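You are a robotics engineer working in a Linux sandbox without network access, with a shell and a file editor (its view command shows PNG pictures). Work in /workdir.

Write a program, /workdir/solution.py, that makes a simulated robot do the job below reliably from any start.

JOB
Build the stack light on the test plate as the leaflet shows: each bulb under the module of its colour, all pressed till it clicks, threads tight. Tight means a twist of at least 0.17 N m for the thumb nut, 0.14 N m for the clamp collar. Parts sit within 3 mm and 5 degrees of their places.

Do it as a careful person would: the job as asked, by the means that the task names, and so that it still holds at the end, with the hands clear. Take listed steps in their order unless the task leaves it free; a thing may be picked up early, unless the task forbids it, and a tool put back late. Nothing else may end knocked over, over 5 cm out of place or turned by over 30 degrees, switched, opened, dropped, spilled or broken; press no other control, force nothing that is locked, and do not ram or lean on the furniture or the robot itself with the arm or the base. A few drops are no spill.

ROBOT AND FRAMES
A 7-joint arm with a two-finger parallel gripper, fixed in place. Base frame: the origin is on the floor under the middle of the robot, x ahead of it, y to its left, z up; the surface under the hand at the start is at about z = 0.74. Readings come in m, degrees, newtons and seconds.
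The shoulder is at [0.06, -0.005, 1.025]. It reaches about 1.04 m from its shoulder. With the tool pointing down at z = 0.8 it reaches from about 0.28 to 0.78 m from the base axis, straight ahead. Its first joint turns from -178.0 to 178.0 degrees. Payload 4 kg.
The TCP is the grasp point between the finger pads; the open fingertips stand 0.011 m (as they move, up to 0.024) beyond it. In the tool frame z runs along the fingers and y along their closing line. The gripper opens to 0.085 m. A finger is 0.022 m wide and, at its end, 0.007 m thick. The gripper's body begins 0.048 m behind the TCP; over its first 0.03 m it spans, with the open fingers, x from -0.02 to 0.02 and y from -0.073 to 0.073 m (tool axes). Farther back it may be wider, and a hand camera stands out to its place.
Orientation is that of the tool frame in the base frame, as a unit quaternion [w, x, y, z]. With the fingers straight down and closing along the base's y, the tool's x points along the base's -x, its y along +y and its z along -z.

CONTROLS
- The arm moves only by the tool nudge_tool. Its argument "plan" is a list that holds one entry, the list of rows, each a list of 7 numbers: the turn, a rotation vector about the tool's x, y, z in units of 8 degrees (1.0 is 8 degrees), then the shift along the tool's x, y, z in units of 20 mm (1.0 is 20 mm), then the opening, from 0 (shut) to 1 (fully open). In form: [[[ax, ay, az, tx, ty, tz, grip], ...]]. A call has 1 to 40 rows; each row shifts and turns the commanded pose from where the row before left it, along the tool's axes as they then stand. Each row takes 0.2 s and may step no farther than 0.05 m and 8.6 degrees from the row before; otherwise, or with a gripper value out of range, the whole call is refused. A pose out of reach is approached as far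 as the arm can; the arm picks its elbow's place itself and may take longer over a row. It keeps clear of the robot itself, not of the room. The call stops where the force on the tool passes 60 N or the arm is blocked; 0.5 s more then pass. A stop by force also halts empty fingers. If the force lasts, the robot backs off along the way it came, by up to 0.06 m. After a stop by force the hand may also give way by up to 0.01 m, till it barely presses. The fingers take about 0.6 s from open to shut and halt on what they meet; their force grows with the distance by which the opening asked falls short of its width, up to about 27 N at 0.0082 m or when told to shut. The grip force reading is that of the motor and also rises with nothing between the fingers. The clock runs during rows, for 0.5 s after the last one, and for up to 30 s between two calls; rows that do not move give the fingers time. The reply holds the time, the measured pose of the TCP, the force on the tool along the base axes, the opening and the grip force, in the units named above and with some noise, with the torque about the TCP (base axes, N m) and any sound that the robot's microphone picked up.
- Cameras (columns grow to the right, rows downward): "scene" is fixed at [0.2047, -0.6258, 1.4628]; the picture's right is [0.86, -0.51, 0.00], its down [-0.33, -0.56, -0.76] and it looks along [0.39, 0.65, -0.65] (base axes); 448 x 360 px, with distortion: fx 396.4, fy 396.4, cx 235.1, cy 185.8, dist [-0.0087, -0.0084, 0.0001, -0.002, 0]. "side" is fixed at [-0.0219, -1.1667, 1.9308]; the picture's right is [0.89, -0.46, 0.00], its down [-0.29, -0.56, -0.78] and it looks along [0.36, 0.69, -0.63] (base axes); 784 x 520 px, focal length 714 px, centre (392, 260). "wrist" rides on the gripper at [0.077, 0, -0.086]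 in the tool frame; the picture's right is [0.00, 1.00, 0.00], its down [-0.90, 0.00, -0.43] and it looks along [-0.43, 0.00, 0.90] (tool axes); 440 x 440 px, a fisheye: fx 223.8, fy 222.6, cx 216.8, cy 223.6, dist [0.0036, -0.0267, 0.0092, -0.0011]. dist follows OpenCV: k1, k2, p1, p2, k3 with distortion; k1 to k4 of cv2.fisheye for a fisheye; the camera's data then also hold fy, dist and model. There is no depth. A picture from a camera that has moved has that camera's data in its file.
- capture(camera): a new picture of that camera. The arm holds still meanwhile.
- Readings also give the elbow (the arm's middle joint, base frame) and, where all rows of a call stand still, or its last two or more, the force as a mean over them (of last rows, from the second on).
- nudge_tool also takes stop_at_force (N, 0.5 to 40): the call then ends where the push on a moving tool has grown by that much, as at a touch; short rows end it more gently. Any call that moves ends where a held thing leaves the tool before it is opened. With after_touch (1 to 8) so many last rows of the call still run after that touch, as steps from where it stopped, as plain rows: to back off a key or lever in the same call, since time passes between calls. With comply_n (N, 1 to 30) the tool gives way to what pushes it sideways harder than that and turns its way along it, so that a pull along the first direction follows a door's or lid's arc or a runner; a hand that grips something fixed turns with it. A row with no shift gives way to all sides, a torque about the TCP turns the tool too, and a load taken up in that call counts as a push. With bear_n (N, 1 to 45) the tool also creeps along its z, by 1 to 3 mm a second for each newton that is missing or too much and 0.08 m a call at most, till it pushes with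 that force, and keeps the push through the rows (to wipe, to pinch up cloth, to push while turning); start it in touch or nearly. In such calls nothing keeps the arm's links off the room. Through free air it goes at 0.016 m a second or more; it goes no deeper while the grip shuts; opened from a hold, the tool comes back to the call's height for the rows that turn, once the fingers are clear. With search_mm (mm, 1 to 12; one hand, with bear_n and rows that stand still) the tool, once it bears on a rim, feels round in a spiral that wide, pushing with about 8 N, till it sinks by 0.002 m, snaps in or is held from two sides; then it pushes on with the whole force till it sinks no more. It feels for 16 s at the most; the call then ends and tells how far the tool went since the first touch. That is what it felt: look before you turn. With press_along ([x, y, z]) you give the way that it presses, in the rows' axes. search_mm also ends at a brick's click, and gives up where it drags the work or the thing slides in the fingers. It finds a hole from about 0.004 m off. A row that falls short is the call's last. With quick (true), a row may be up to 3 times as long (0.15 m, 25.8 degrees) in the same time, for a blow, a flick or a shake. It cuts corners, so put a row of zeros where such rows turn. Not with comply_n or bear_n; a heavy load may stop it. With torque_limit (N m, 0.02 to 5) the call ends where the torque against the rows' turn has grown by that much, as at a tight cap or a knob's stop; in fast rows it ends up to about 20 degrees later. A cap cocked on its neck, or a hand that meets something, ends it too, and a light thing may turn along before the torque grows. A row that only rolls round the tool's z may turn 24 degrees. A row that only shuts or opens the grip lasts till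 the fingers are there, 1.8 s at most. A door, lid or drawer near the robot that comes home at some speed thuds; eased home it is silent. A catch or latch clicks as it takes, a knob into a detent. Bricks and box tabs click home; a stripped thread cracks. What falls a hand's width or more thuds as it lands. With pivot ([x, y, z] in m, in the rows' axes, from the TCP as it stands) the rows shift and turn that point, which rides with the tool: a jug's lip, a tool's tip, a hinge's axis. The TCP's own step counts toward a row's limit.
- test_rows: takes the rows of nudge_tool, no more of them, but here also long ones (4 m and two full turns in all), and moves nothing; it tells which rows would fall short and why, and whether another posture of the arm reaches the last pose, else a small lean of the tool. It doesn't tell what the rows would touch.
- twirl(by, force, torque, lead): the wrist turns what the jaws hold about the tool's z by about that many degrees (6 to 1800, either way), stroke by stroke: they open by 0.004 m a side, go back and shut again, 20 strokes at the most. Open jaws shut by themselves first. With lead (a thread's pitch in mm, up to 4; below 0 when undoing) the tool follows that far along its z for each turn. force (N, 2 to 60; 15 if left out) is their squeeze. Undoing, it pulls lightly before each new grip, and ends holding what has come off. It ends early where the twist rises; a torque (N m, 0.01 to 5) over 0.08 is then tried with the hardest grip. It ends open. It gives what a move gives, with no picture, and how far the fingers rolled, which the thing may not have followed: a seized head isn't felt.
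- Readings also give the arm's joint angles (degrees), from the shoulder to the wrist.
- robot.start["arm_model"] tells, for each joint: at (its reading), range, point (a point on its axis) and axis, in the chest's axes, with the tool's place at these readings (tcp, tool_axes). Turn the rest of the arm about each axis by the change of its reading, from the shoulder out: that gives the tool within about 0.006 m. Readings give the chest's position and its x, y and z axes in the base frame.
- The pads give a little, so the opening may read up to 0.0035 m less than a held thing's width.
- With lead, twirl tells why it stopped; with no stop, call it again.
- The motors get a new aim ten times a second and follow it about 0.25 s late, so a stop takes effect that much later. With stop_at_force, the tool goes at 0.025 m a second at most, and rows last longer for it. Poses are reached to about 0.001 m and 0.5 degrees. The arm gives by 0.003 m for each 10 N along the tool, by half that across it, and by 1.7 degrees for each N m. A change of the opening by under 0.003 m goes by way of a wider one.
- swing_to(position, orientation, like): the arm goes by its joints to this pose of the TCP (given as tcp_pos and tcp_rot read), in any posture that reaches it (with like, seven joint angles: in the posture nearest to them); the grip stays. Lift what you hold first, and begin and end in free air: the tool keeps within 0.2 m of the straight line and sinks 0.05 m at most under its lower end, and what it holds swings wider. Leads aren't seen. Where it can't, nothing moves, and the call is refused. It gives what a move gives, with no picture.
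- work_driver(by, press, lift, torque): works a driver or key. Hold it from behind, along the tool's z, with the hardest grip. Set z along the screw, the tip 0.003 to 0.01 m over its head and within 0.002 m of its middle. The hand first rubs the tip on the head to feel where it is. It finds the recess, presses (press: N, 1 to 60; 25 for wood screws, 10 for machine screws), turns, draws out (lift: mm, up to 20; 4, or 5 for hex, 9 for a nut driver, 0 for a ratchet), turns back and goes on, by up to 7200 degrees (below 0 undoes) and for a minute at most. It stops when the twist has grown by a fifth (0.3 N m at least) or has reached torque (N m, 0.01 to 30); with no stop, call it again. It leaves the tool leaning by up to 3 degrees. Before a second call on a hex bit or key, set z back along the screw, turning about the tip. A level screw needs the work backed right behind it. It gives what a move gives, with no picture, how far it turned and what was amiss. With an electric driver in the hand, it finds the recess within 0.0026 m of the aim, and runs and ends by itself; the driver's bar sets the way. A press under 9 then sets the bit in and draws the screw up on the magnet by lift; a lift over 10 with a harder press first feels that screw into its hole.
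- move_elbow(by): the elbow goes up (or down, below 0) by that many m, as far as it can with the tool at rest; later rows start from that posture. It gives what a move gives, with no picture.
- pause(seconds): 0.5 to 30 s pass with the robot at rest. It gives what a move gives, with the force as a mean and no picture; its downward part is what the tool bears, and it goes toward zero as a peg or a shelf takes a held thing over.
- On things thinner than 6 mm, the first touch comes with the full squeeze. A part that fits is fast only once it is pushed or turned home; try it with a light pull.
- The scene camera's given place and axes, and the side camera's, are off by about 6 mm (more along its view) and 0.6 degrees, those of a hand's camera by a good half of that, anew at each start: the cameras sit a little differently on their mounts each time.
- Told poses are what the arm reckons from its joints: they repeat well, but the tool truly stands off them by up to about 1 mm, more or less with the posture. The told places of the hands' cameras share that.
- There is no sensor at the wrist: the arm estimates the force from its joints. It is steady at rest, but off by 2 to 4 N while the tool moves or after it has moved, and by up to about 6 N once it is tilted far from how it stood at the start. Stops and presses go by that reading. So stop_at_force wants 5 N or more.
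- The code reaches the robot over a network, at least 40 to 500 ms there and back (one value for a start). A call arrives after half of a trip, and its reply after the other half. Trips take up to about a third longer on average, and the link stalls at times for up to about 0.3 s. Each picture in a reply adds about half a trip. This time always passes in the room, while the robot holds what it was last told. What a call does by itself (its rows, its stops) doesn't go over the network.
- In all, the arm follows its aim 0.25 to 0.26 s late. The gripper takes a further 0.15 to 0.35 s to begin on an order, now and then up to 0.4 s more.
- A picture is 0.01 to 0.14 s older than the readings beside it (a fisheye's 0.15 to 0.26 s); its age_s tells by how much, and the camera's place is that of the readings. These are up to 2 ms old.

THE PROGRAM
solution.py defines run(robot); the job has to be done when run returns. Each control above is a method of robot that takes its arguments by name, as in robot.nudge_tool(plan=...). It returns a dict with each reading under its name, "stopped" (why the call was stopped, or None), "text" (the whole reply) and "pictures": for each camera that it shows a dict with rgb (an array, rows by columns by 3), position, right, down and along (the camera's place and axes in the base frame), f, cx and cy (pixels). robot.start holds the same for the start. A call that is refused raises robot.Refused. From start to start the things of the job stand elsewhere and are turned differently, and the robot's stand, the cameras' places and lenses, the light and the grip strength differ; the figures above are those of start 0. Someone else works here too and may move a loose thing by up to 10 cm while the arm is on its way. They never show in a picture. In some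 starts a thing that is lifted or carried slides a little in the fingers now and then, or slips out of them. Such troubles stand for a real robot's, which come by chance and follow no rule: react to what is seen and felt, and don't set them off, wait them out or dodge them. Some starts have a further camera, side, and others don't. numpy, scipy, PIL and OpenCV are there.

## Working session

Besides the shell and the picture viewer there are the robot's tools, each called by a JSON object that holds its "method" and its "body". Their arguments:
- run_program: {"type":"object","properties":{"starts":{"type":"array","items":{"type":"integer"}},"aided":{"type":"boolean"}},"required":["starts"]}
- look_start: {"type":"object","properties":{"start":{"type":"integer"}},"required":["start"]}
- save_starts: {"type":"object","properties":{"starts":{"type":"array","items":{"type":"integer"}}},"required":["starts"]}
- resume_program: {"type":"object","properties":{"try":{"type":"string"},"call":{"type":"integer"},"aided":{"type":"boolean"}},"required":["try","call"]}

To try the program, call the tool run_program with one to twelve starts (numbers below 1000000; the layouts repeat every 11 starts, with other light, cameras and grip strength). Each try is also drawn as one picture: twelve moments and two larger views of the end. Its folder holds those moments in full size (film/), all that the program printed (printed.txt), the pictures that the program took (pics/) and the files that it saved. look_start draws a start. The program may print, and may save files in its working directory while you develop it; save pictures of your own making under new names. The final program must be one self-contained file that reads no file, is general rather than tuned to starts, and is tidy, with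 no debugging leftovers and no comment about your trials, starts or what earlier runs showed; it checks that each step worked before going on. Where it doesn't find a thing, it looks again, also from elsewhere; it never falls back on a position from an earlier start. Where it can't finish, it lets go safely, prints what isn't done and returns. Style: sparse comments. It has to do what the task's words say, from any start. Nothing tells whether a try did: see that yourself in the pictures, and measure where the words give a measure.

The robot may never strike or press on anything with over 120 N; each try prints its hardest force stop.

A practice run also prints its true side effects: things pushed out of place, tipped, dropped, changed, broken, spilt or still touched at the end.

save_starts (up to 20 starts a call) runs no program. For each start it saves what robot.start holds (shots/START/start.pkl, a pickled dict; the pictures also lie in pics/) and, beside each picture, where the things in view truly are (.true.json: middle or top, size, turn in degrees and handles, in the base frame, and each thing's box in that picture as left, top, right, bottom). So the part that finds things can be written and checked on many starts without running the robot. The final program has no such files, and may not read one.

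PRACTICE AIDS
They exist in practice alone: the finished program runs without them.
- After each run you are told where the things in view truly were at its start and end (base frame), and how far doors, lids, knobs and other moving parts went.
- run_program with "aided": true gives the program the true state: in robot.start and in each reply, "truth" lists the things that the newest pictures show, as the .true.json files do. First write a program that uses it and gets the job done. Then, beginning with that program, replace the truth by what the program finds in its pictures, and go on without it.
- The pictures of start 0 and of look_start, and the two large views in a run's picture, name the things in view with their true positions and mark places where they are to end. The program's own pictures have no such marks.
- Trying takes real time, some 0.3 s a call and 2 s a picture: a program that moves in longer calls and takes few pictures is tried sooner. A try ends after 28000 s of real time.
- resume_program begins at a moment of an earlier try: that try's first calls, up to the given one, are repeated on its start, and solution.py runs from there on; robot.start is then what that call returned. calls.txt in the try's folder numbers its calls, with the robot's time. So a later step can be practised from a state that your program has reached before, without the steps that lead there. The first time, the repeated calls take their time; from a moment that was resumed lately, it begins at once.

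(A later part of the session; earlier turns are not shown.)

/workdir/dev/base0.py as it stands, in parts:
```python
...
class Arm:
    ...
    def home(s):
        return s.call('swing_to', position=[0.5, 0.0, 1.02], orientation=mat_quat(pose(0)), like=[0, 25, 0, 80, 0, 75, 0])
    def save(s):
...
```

View /workdir/v/m1.png

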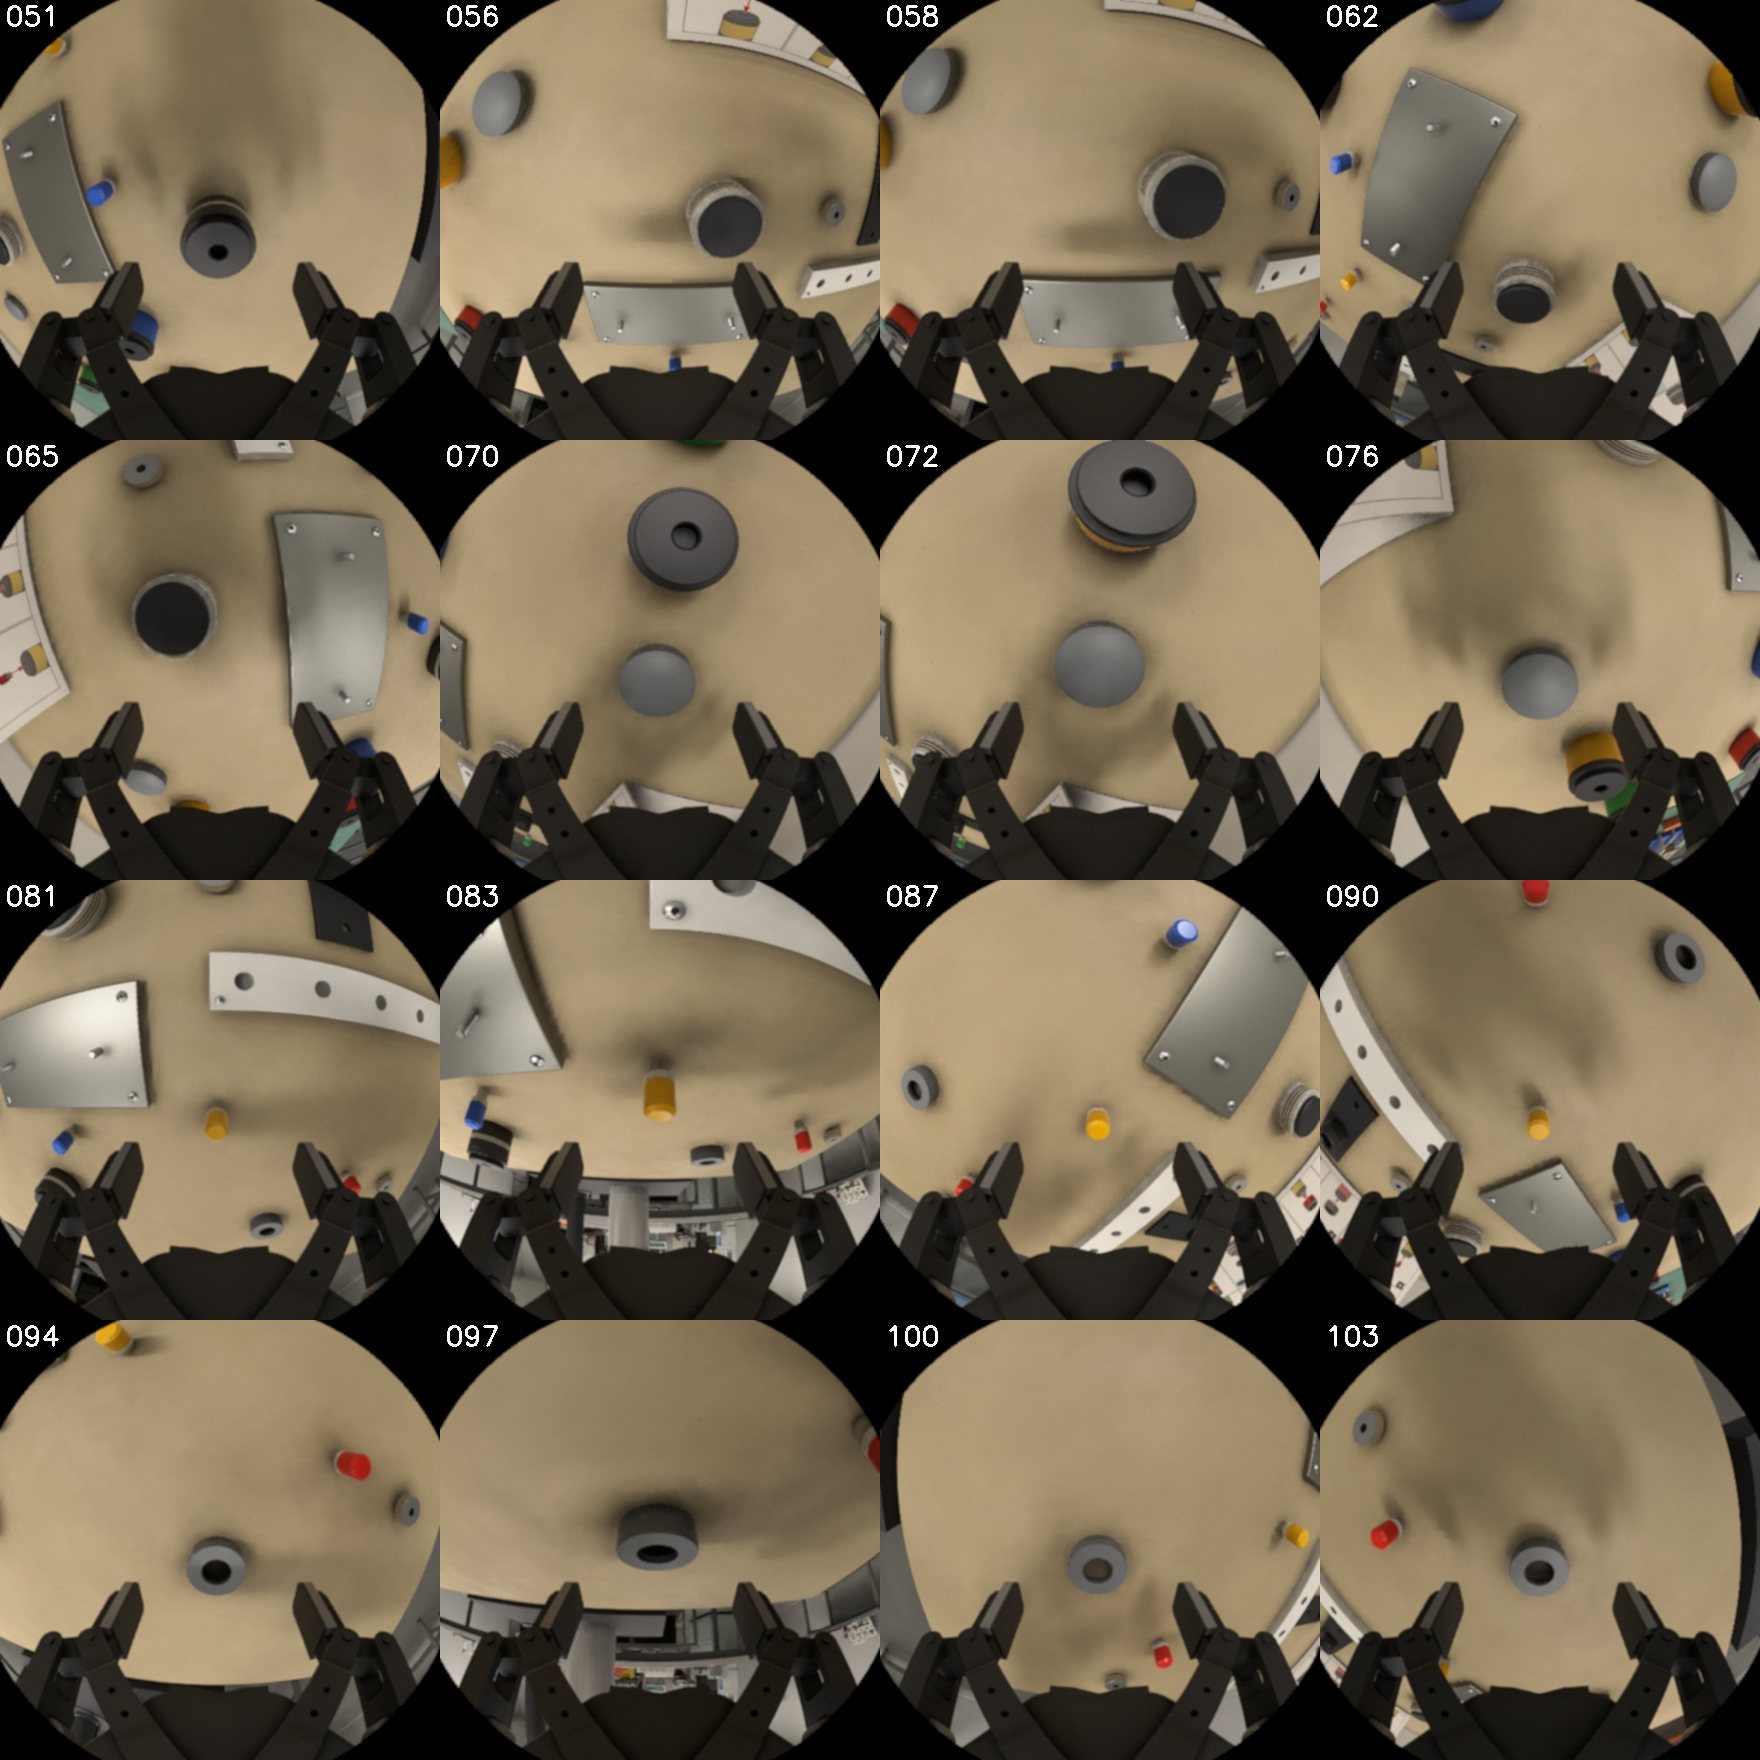

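View /workdir/v/m2.png

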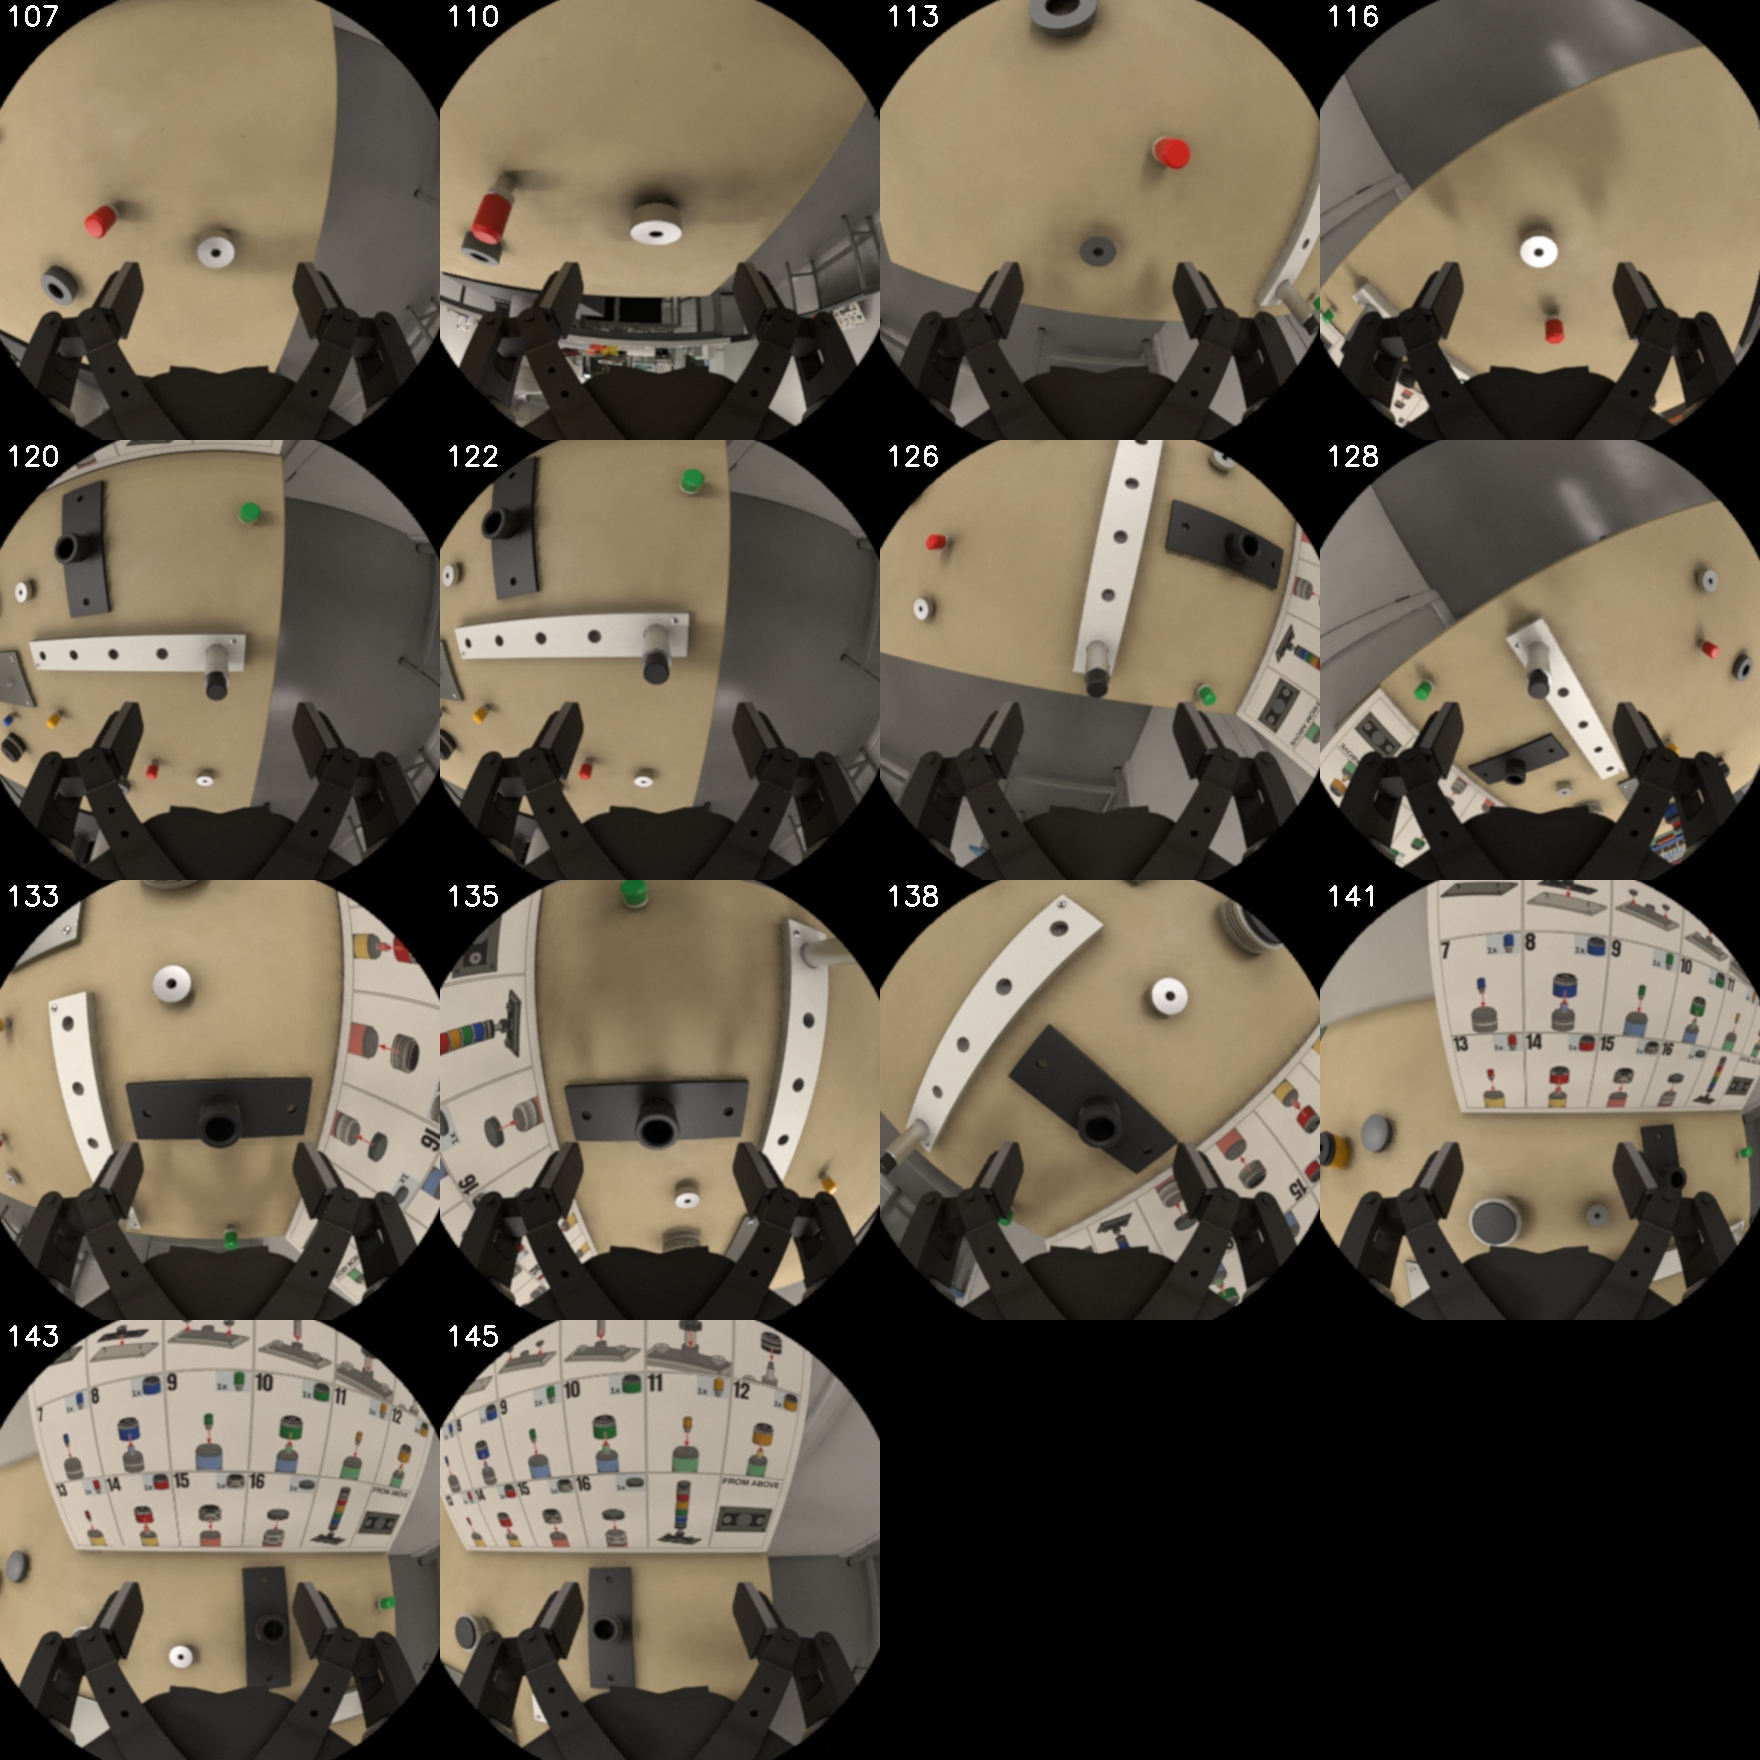

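```bash
cd /workdir; python3 -c "
import cv2, numpy as np, glob
fs=sorted(glob.glob('runs/003_start0/pics/*_wrist.png'))[1:]
print([f[-13:-10] for f in fs])
def crop(n,x,y,r=55,k=5):
    im=cv2.imread(f'runs/003_start0/pics/{n:03d}_wrist.png')
    c=im[y-r:y+r,x-r:x+r].astype(np.float32)/255
    c=(c**0.7*255).astype(np.uint8)
    return cv2.resize(c,(550,550),interpolation=cv2.INTER_CUBIC)
ns=[int(f[-13:-10]) for f in fs]
L=[crop(ns[9],218,235),crop(ns[10],218,210,70),crop(ns[14],218,210,70),crop(62,205,290,45),crop(72,220,225,60),crop(83,220,210,40),crop(97,218,215,50),crop(110,216,222,40),crop(122,216,205,50)]
cv2.imwrite('v/a.png',np.vstack([np.hstack(L[i*3:i*3+3]) for i in range(3)]))
"
```

```text
['003', '005', '008', '010', '013', '015', '018', '021', '023', '028', '030', '034', '037', '042', '044', '048', '051', '056', '058', '062', '065', '070', '072', '076', '081', '083', '087', '090', '094', '097', '100', '103', '107', '110', '113', '116', '120', '122', '126', '128', '133', '135', '138', '141', '143', '145']
```

View /workdir/v/a.png

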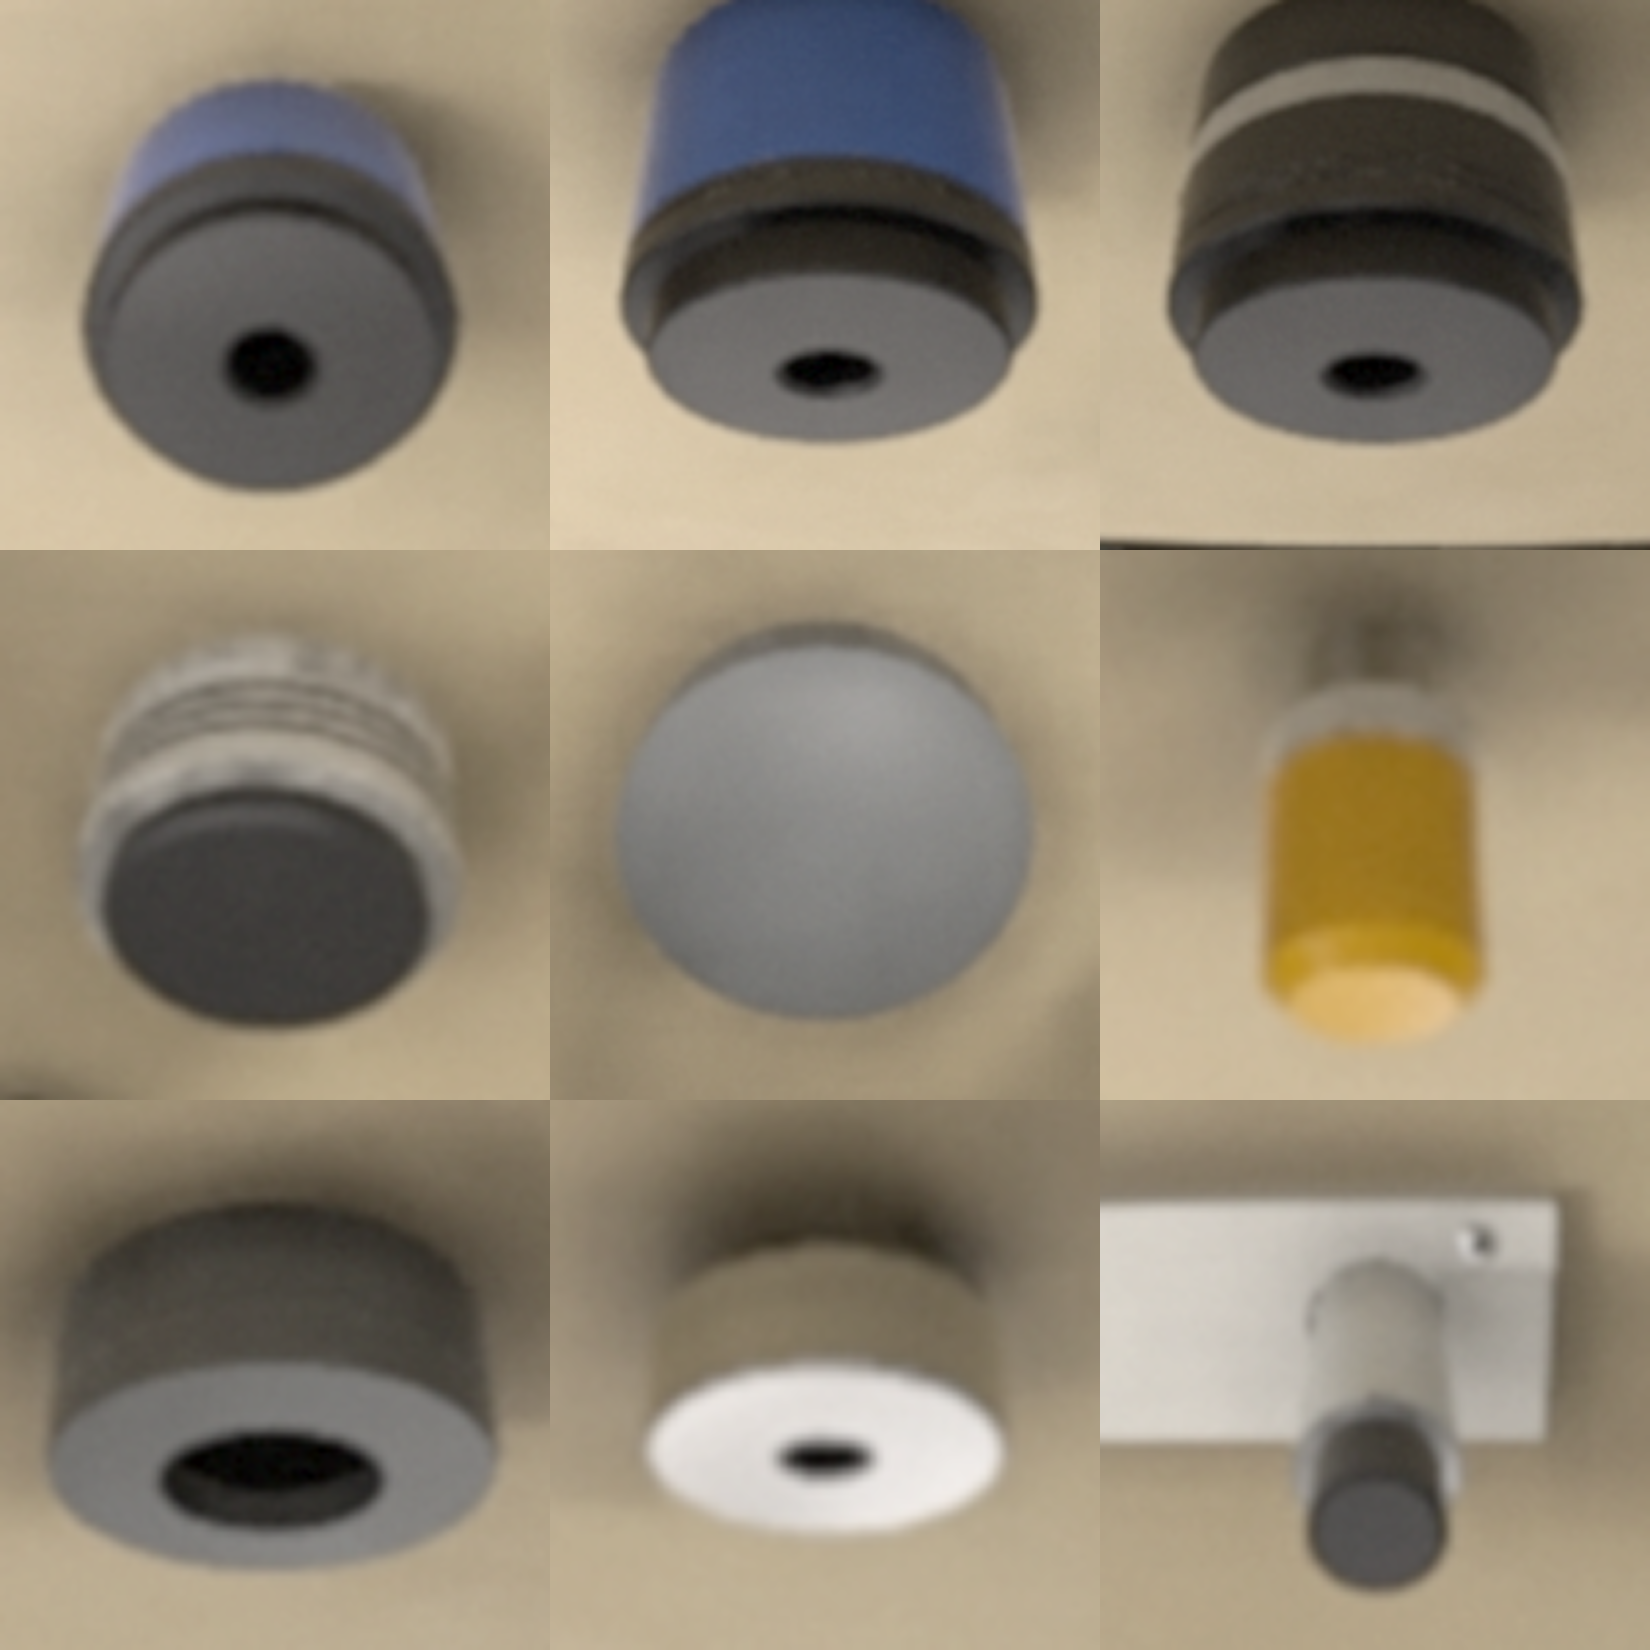

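```bash
cd /workdir; cat > dev/vis0.py <<'EOF'
import numpy as np, cv2, math, pickle
from scipy.spatial.transform import Rotation as Rot
from scipy.optimize import least_squares
np.set_printoptions(suppress=True, linewidth=200, precision=4)
def unit(v): return v/np.linalg.norm(v,axis=-1,keepdims=True)
class View:
    def __init__(s,pic,gam=1.0):
        s.rgb=pic['rgb']; s.pic=pic
        s.img=cv2.GaussianBlur((s.rgb.astype(np.float32)/255)**gam,(0,0),0.6)
        s.p0=np.array(pic['position'],float)
        s.R0=Rot.from_matrix(np.array([pic['right'],pic['down'],pic['along']],float).T).as_matrix()
        s.f=np.array([pic['f'],pic.get('fy',pic['f'])]); s.c=np.array([pic['cx'],pic['cy']]); s.k=np.array(pic['dist'])
        s.set(np.zeros(6))
    def set(s,cal):
        s.p=s.p0+s.R0@cal[:3]; s.R=s.R0@Rot.from_rotvec(cal[3:6]).as_matrix()
    def project(s,P):
        X=(P-s.p)@s.R; r=np.hypot(X[...,0],X[...,1])+1e-12; t=np.arctan2(r,X[...,2]); t2=t*t; k=s.k
        d=t*(1+t2*(k[0]+t2*(k[1]+t2*(k[2]+t2*k[3]))))
        return X[...,:2]*(d/r)[...,None]*s.f+s.c
    def rays(s,uv):
        x=(np.asarray(uv,float)-s.c)/s.f; d=np.linalg.norm(x,axis=-1)+1e-12; t=d.copy(); k=s.k
        for _ in range(8):
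            t2=t*t; t=d/(1+t2*(k[0]+t2*(k[1]+t2*(k[2]+t2*k[3]))))
        return np.concatenate([x*(np.sin(t)/d)[...,None],np.cos(t)[...,None]],-1)@s.R.T
    def on(s,uv,z):
        r=s.rays(uv); return s.p+r*((z-s.p[2])/r[...,2])[...,None]
    def sample(s,uv,img=None):
        img=s.img if img is None else img
        uv=np.asarray(uv,np.float32); sh=uv.shape[:-1]; uv=uv.reshape(-1,1,2) if uv.ndim!=3 else uv
        return cv2.remap(img,uv[...,0],uv[...,1],cv2.INTER_CUBIC,borderMode=cv2.BORDER_REPLICATE).reshape(*sh,-1)
    def edges(s,P,T,L=3.0):
        uv=s.project(P); t=unit(s.project(P+T*1e-4)-uv); n=np.stack([-t[:,1],t[:,0]],1)
        o=np.arange(-L-0.75,L+0.76,0.25)
        pr=s.sample(uv[:,None]+n[:,None]*o[None,:,None])
        g=np.linalg.norm(pr[:,4:]-pr[:,:-4],axis=2); o=o[2:-2]
        pk=(g[:,1:-1]>=g[:,:-2])&(g[:,1:-1]>g[:,2:])
        sc=np.where(pk,g[:,1:-1]*np.exp(-0.5*(o[1:-1]/(0.7*L))**2),0)
        i=sc.argmax(1)+1; j=np.arange(len(P)); a,b,c=g[j,i-1],g[j,i],g[j,i+1]
        d=o[i]+0.25*0.5*(a-c)/np.minimum(a-2*b+c,-1e-9)
        w=np.where(sc.max(1)>0,b,0)
        ok=(np.linalg.norm(uv-s.c,axis=1)<232)&(uv.min(1)>4)&(uv.max(1)<435)
        return uv+n*np.clip(d,-L,L)[:,None],n,w*ok
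def load(run):
    log=pickle.load(open(f'runs/{run}/log.pkl','rb')); out=[]; last=None
    for i,(w,r) in enumerate(log):
        if 'tcp_pos' in r: last=r
        if 'wrist' in r.get('pictures',{}):
            v=View(r['pictures']['wrist']); v.rep=last; v.truth=r.get('truth'); v.i=i; out.append(v)
    return out
EOF
cat > dev/g1.py <<'EOF'
import sys; sys.path.insert(0,'dev')
from vis0 import *
V=load('003_start0')
for k,v in enumerate(V):
    q=v.rep['tcp_rot'];R=Rot.from_quat([q[1],q[2],q[3],q[0]]).as_matrix()
    print(k,v.i,R.T@(v.p0-v.rep['tcp_pos']), R.T@v.R0[:,2])
def top(v,c,z,half=0.11,px=0.0005):
    g=np.arange(-half,half,px); X,Y=np.meshgrid(c[0]-g,c[1]-g,indexing='ij')
    return (np.clip(v.sample(v.project(np.stack([X,Y,X*0+z],-1))),0,1)*255).astype(np.uint8)[:,:,::-1]
ims=[top(v,(0.56,0.07),0.746) for v in V[1:10]]
cv2.imwrite('v/a.png',np.vstack([np.hstack(ims[i*3:i*3+3]) for i in range(3)]))
EOF
python3 dev/g1.py
```

```text
0 0 [ 0.077   0.0003 -0.0866] [-0.4319  0.0025  0.9019]
1 2 [ 0.0769 -0.0005 -0.0866] [-0.4291 -0.0014  0.9033]
2 4 [ 0.0761  0.0001 -0.0859] [-0.4304 -0.0032  0.9026]
3 6 [ 0.0765 -0.0001 -0.0865] [-0.4319 -0.0003  0.9019]
4 8 [ 0.0768  0.0006 -0.0866] [-0.4312  0.0012  0.9022]
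5 10 [ 0.077  -0.0002 -0.0866] [-0.4275  0.0002  0.904 ]
6 12 [ 0.0774  0.0007 -0.0869] [-0.4298  0.001   0.9029]
7 14 [ 0.077  -0.0004 -0.0861] [-0.4285  0.0006  0.9036]
8 16 [ 0.0765  0.0004 -0.0865] [-0.4318  0.0002  0.902 ]
9 18 [ 0.0764 -0.0001 -0.0867] [-0.4297 -0.0024  0.903 ]
10 22 [ 0.0763 -0.0001 -0.0861] [-0.4295 -0.0022  0.9031]
11 24 [ 0.0767 -0.     -0.085 ] [-0.4346  0.0025  0.9006]
12 27 [ 0.0773  0.     -0.0864] [-0.4302  0.0002  0.9027]
13 29 [ 0.0765  0.0001 -0.0867] [-0.4315  0.0011  0.9021]
14 33 [ 0.0765 -0.0005 -0.087 ] [-0.4289 -0.0014  0.9034]
15 35 [ 0.0765 -0.0002 -0.086 ] [-0.4304 -0.0004  0.9026]
16 38 [ 0.0773  0.0005 -0.0866] [-0.4293  0.0005  0.9032]
17 40 [ 0.0766 -0.     -0.0868] [-0.4319  0.0006  0.9019]
18 44 [ 0.0769 -0.0004 -0.0864] [-0.4309 -0.0017  0.9024]
19 46 [ 0.0768 -0.0004 -0.0868] [-0.4302 -0.0003  0.9027]
20 49 [ 0.0769  0.0003 -0.0862] [-0.4277 -0.0008  0.9039]
21 51 [ 0.0768  0.0001 -0.0868] [-0.4323  0.0001  0.9017]
22 55 [ 0.0775 -0.0001 -0.0862] [-0.429   0.0005  0.9033]
23 57 [ 0.0773 -0.     -0.0866] [-0.4293  0.0025  0.9031]
24 60 [ 0.0763  0.     -0.0869] [-0.4322  0.0015  0.9018]
25 64 [ 0.0762 -0.0007 -0.0866] [-0.4285 -0.0013  0.9036]
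26 66 [ 0.0768 -0.0007 -0.0862] [-0.4314  0.0006  0.9022]
27 69 [ 0.0775  0.0006 -0.0865] [-0.4308  0.0007  0.9024]
28 71 [ 0.0763  0.0005 -0.0863] [-0.4311  0.0018  0.9023]
29 75 [ 0.0758 -0.0007 -0.0876] [-0.4286 -0.0016  0.9035]
30 77 [ 0.0764 -0.0003 -0.0859] [-0.4312 -0.0009  0.9023]
31 80 [ 0.0771  0.     -0.0866] [-0.4291  0.0004  0.9033]
32 82 [ 0.0766  0.0005 -0.0867] [-0.4304  0.0008  0.9026]
33 86 [ 0.0763 -0.0002 -0.0869] [-0.4289 -0.0017  0.9034]
34 88 [ 0.0764 -0.0005 -0.0865] [-0.4297  0.0004  0.903 ]
35 91 [ 0.0771  0.     -0.087 ] [-0.4288  0.002   0.9034]
36 93 [ 0.0765  0.0003 -0.0865] [-0.4324  0.0007  0.9017]
37 97 [ 0.0762 -0.0005 -0.0862] [-0.4306 -0.002   0.9025]
38 99 [ 0.077  -0.0006 -0.0864] [-0.4304 -0.0012  0.9026]
39 102 [ 0.0771  0.     -0.0865] [-0.4281 -0.0012  0.9037]
40 104 [ 0.0778  0.0009 -0.0861] [-0.4313 -0.0003  0.9022]
41 108 [ 0.0775 -0.0004 -0.0865] [-0.4277  0.      0.9039]
42 110 [ 0.0766  0.0002 -0.0867] [-0.4324 -0.0012  0.9017]
43 112 [ 0.0772 -0.     -0.0867] [-0.4297  0.0019  0.903 ]
44 115 [ 0.077  -0.0003 -0.0867] [-0.43   -0.001   0.9028]
45 117 [ 0.077   0.0005 -0.087 ] [-0.4288  0.0001  0.9034]
46 119 [ 0.0775 -0.0003 -0.0867] [-0.4286 -0.0014  0.9035]
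```

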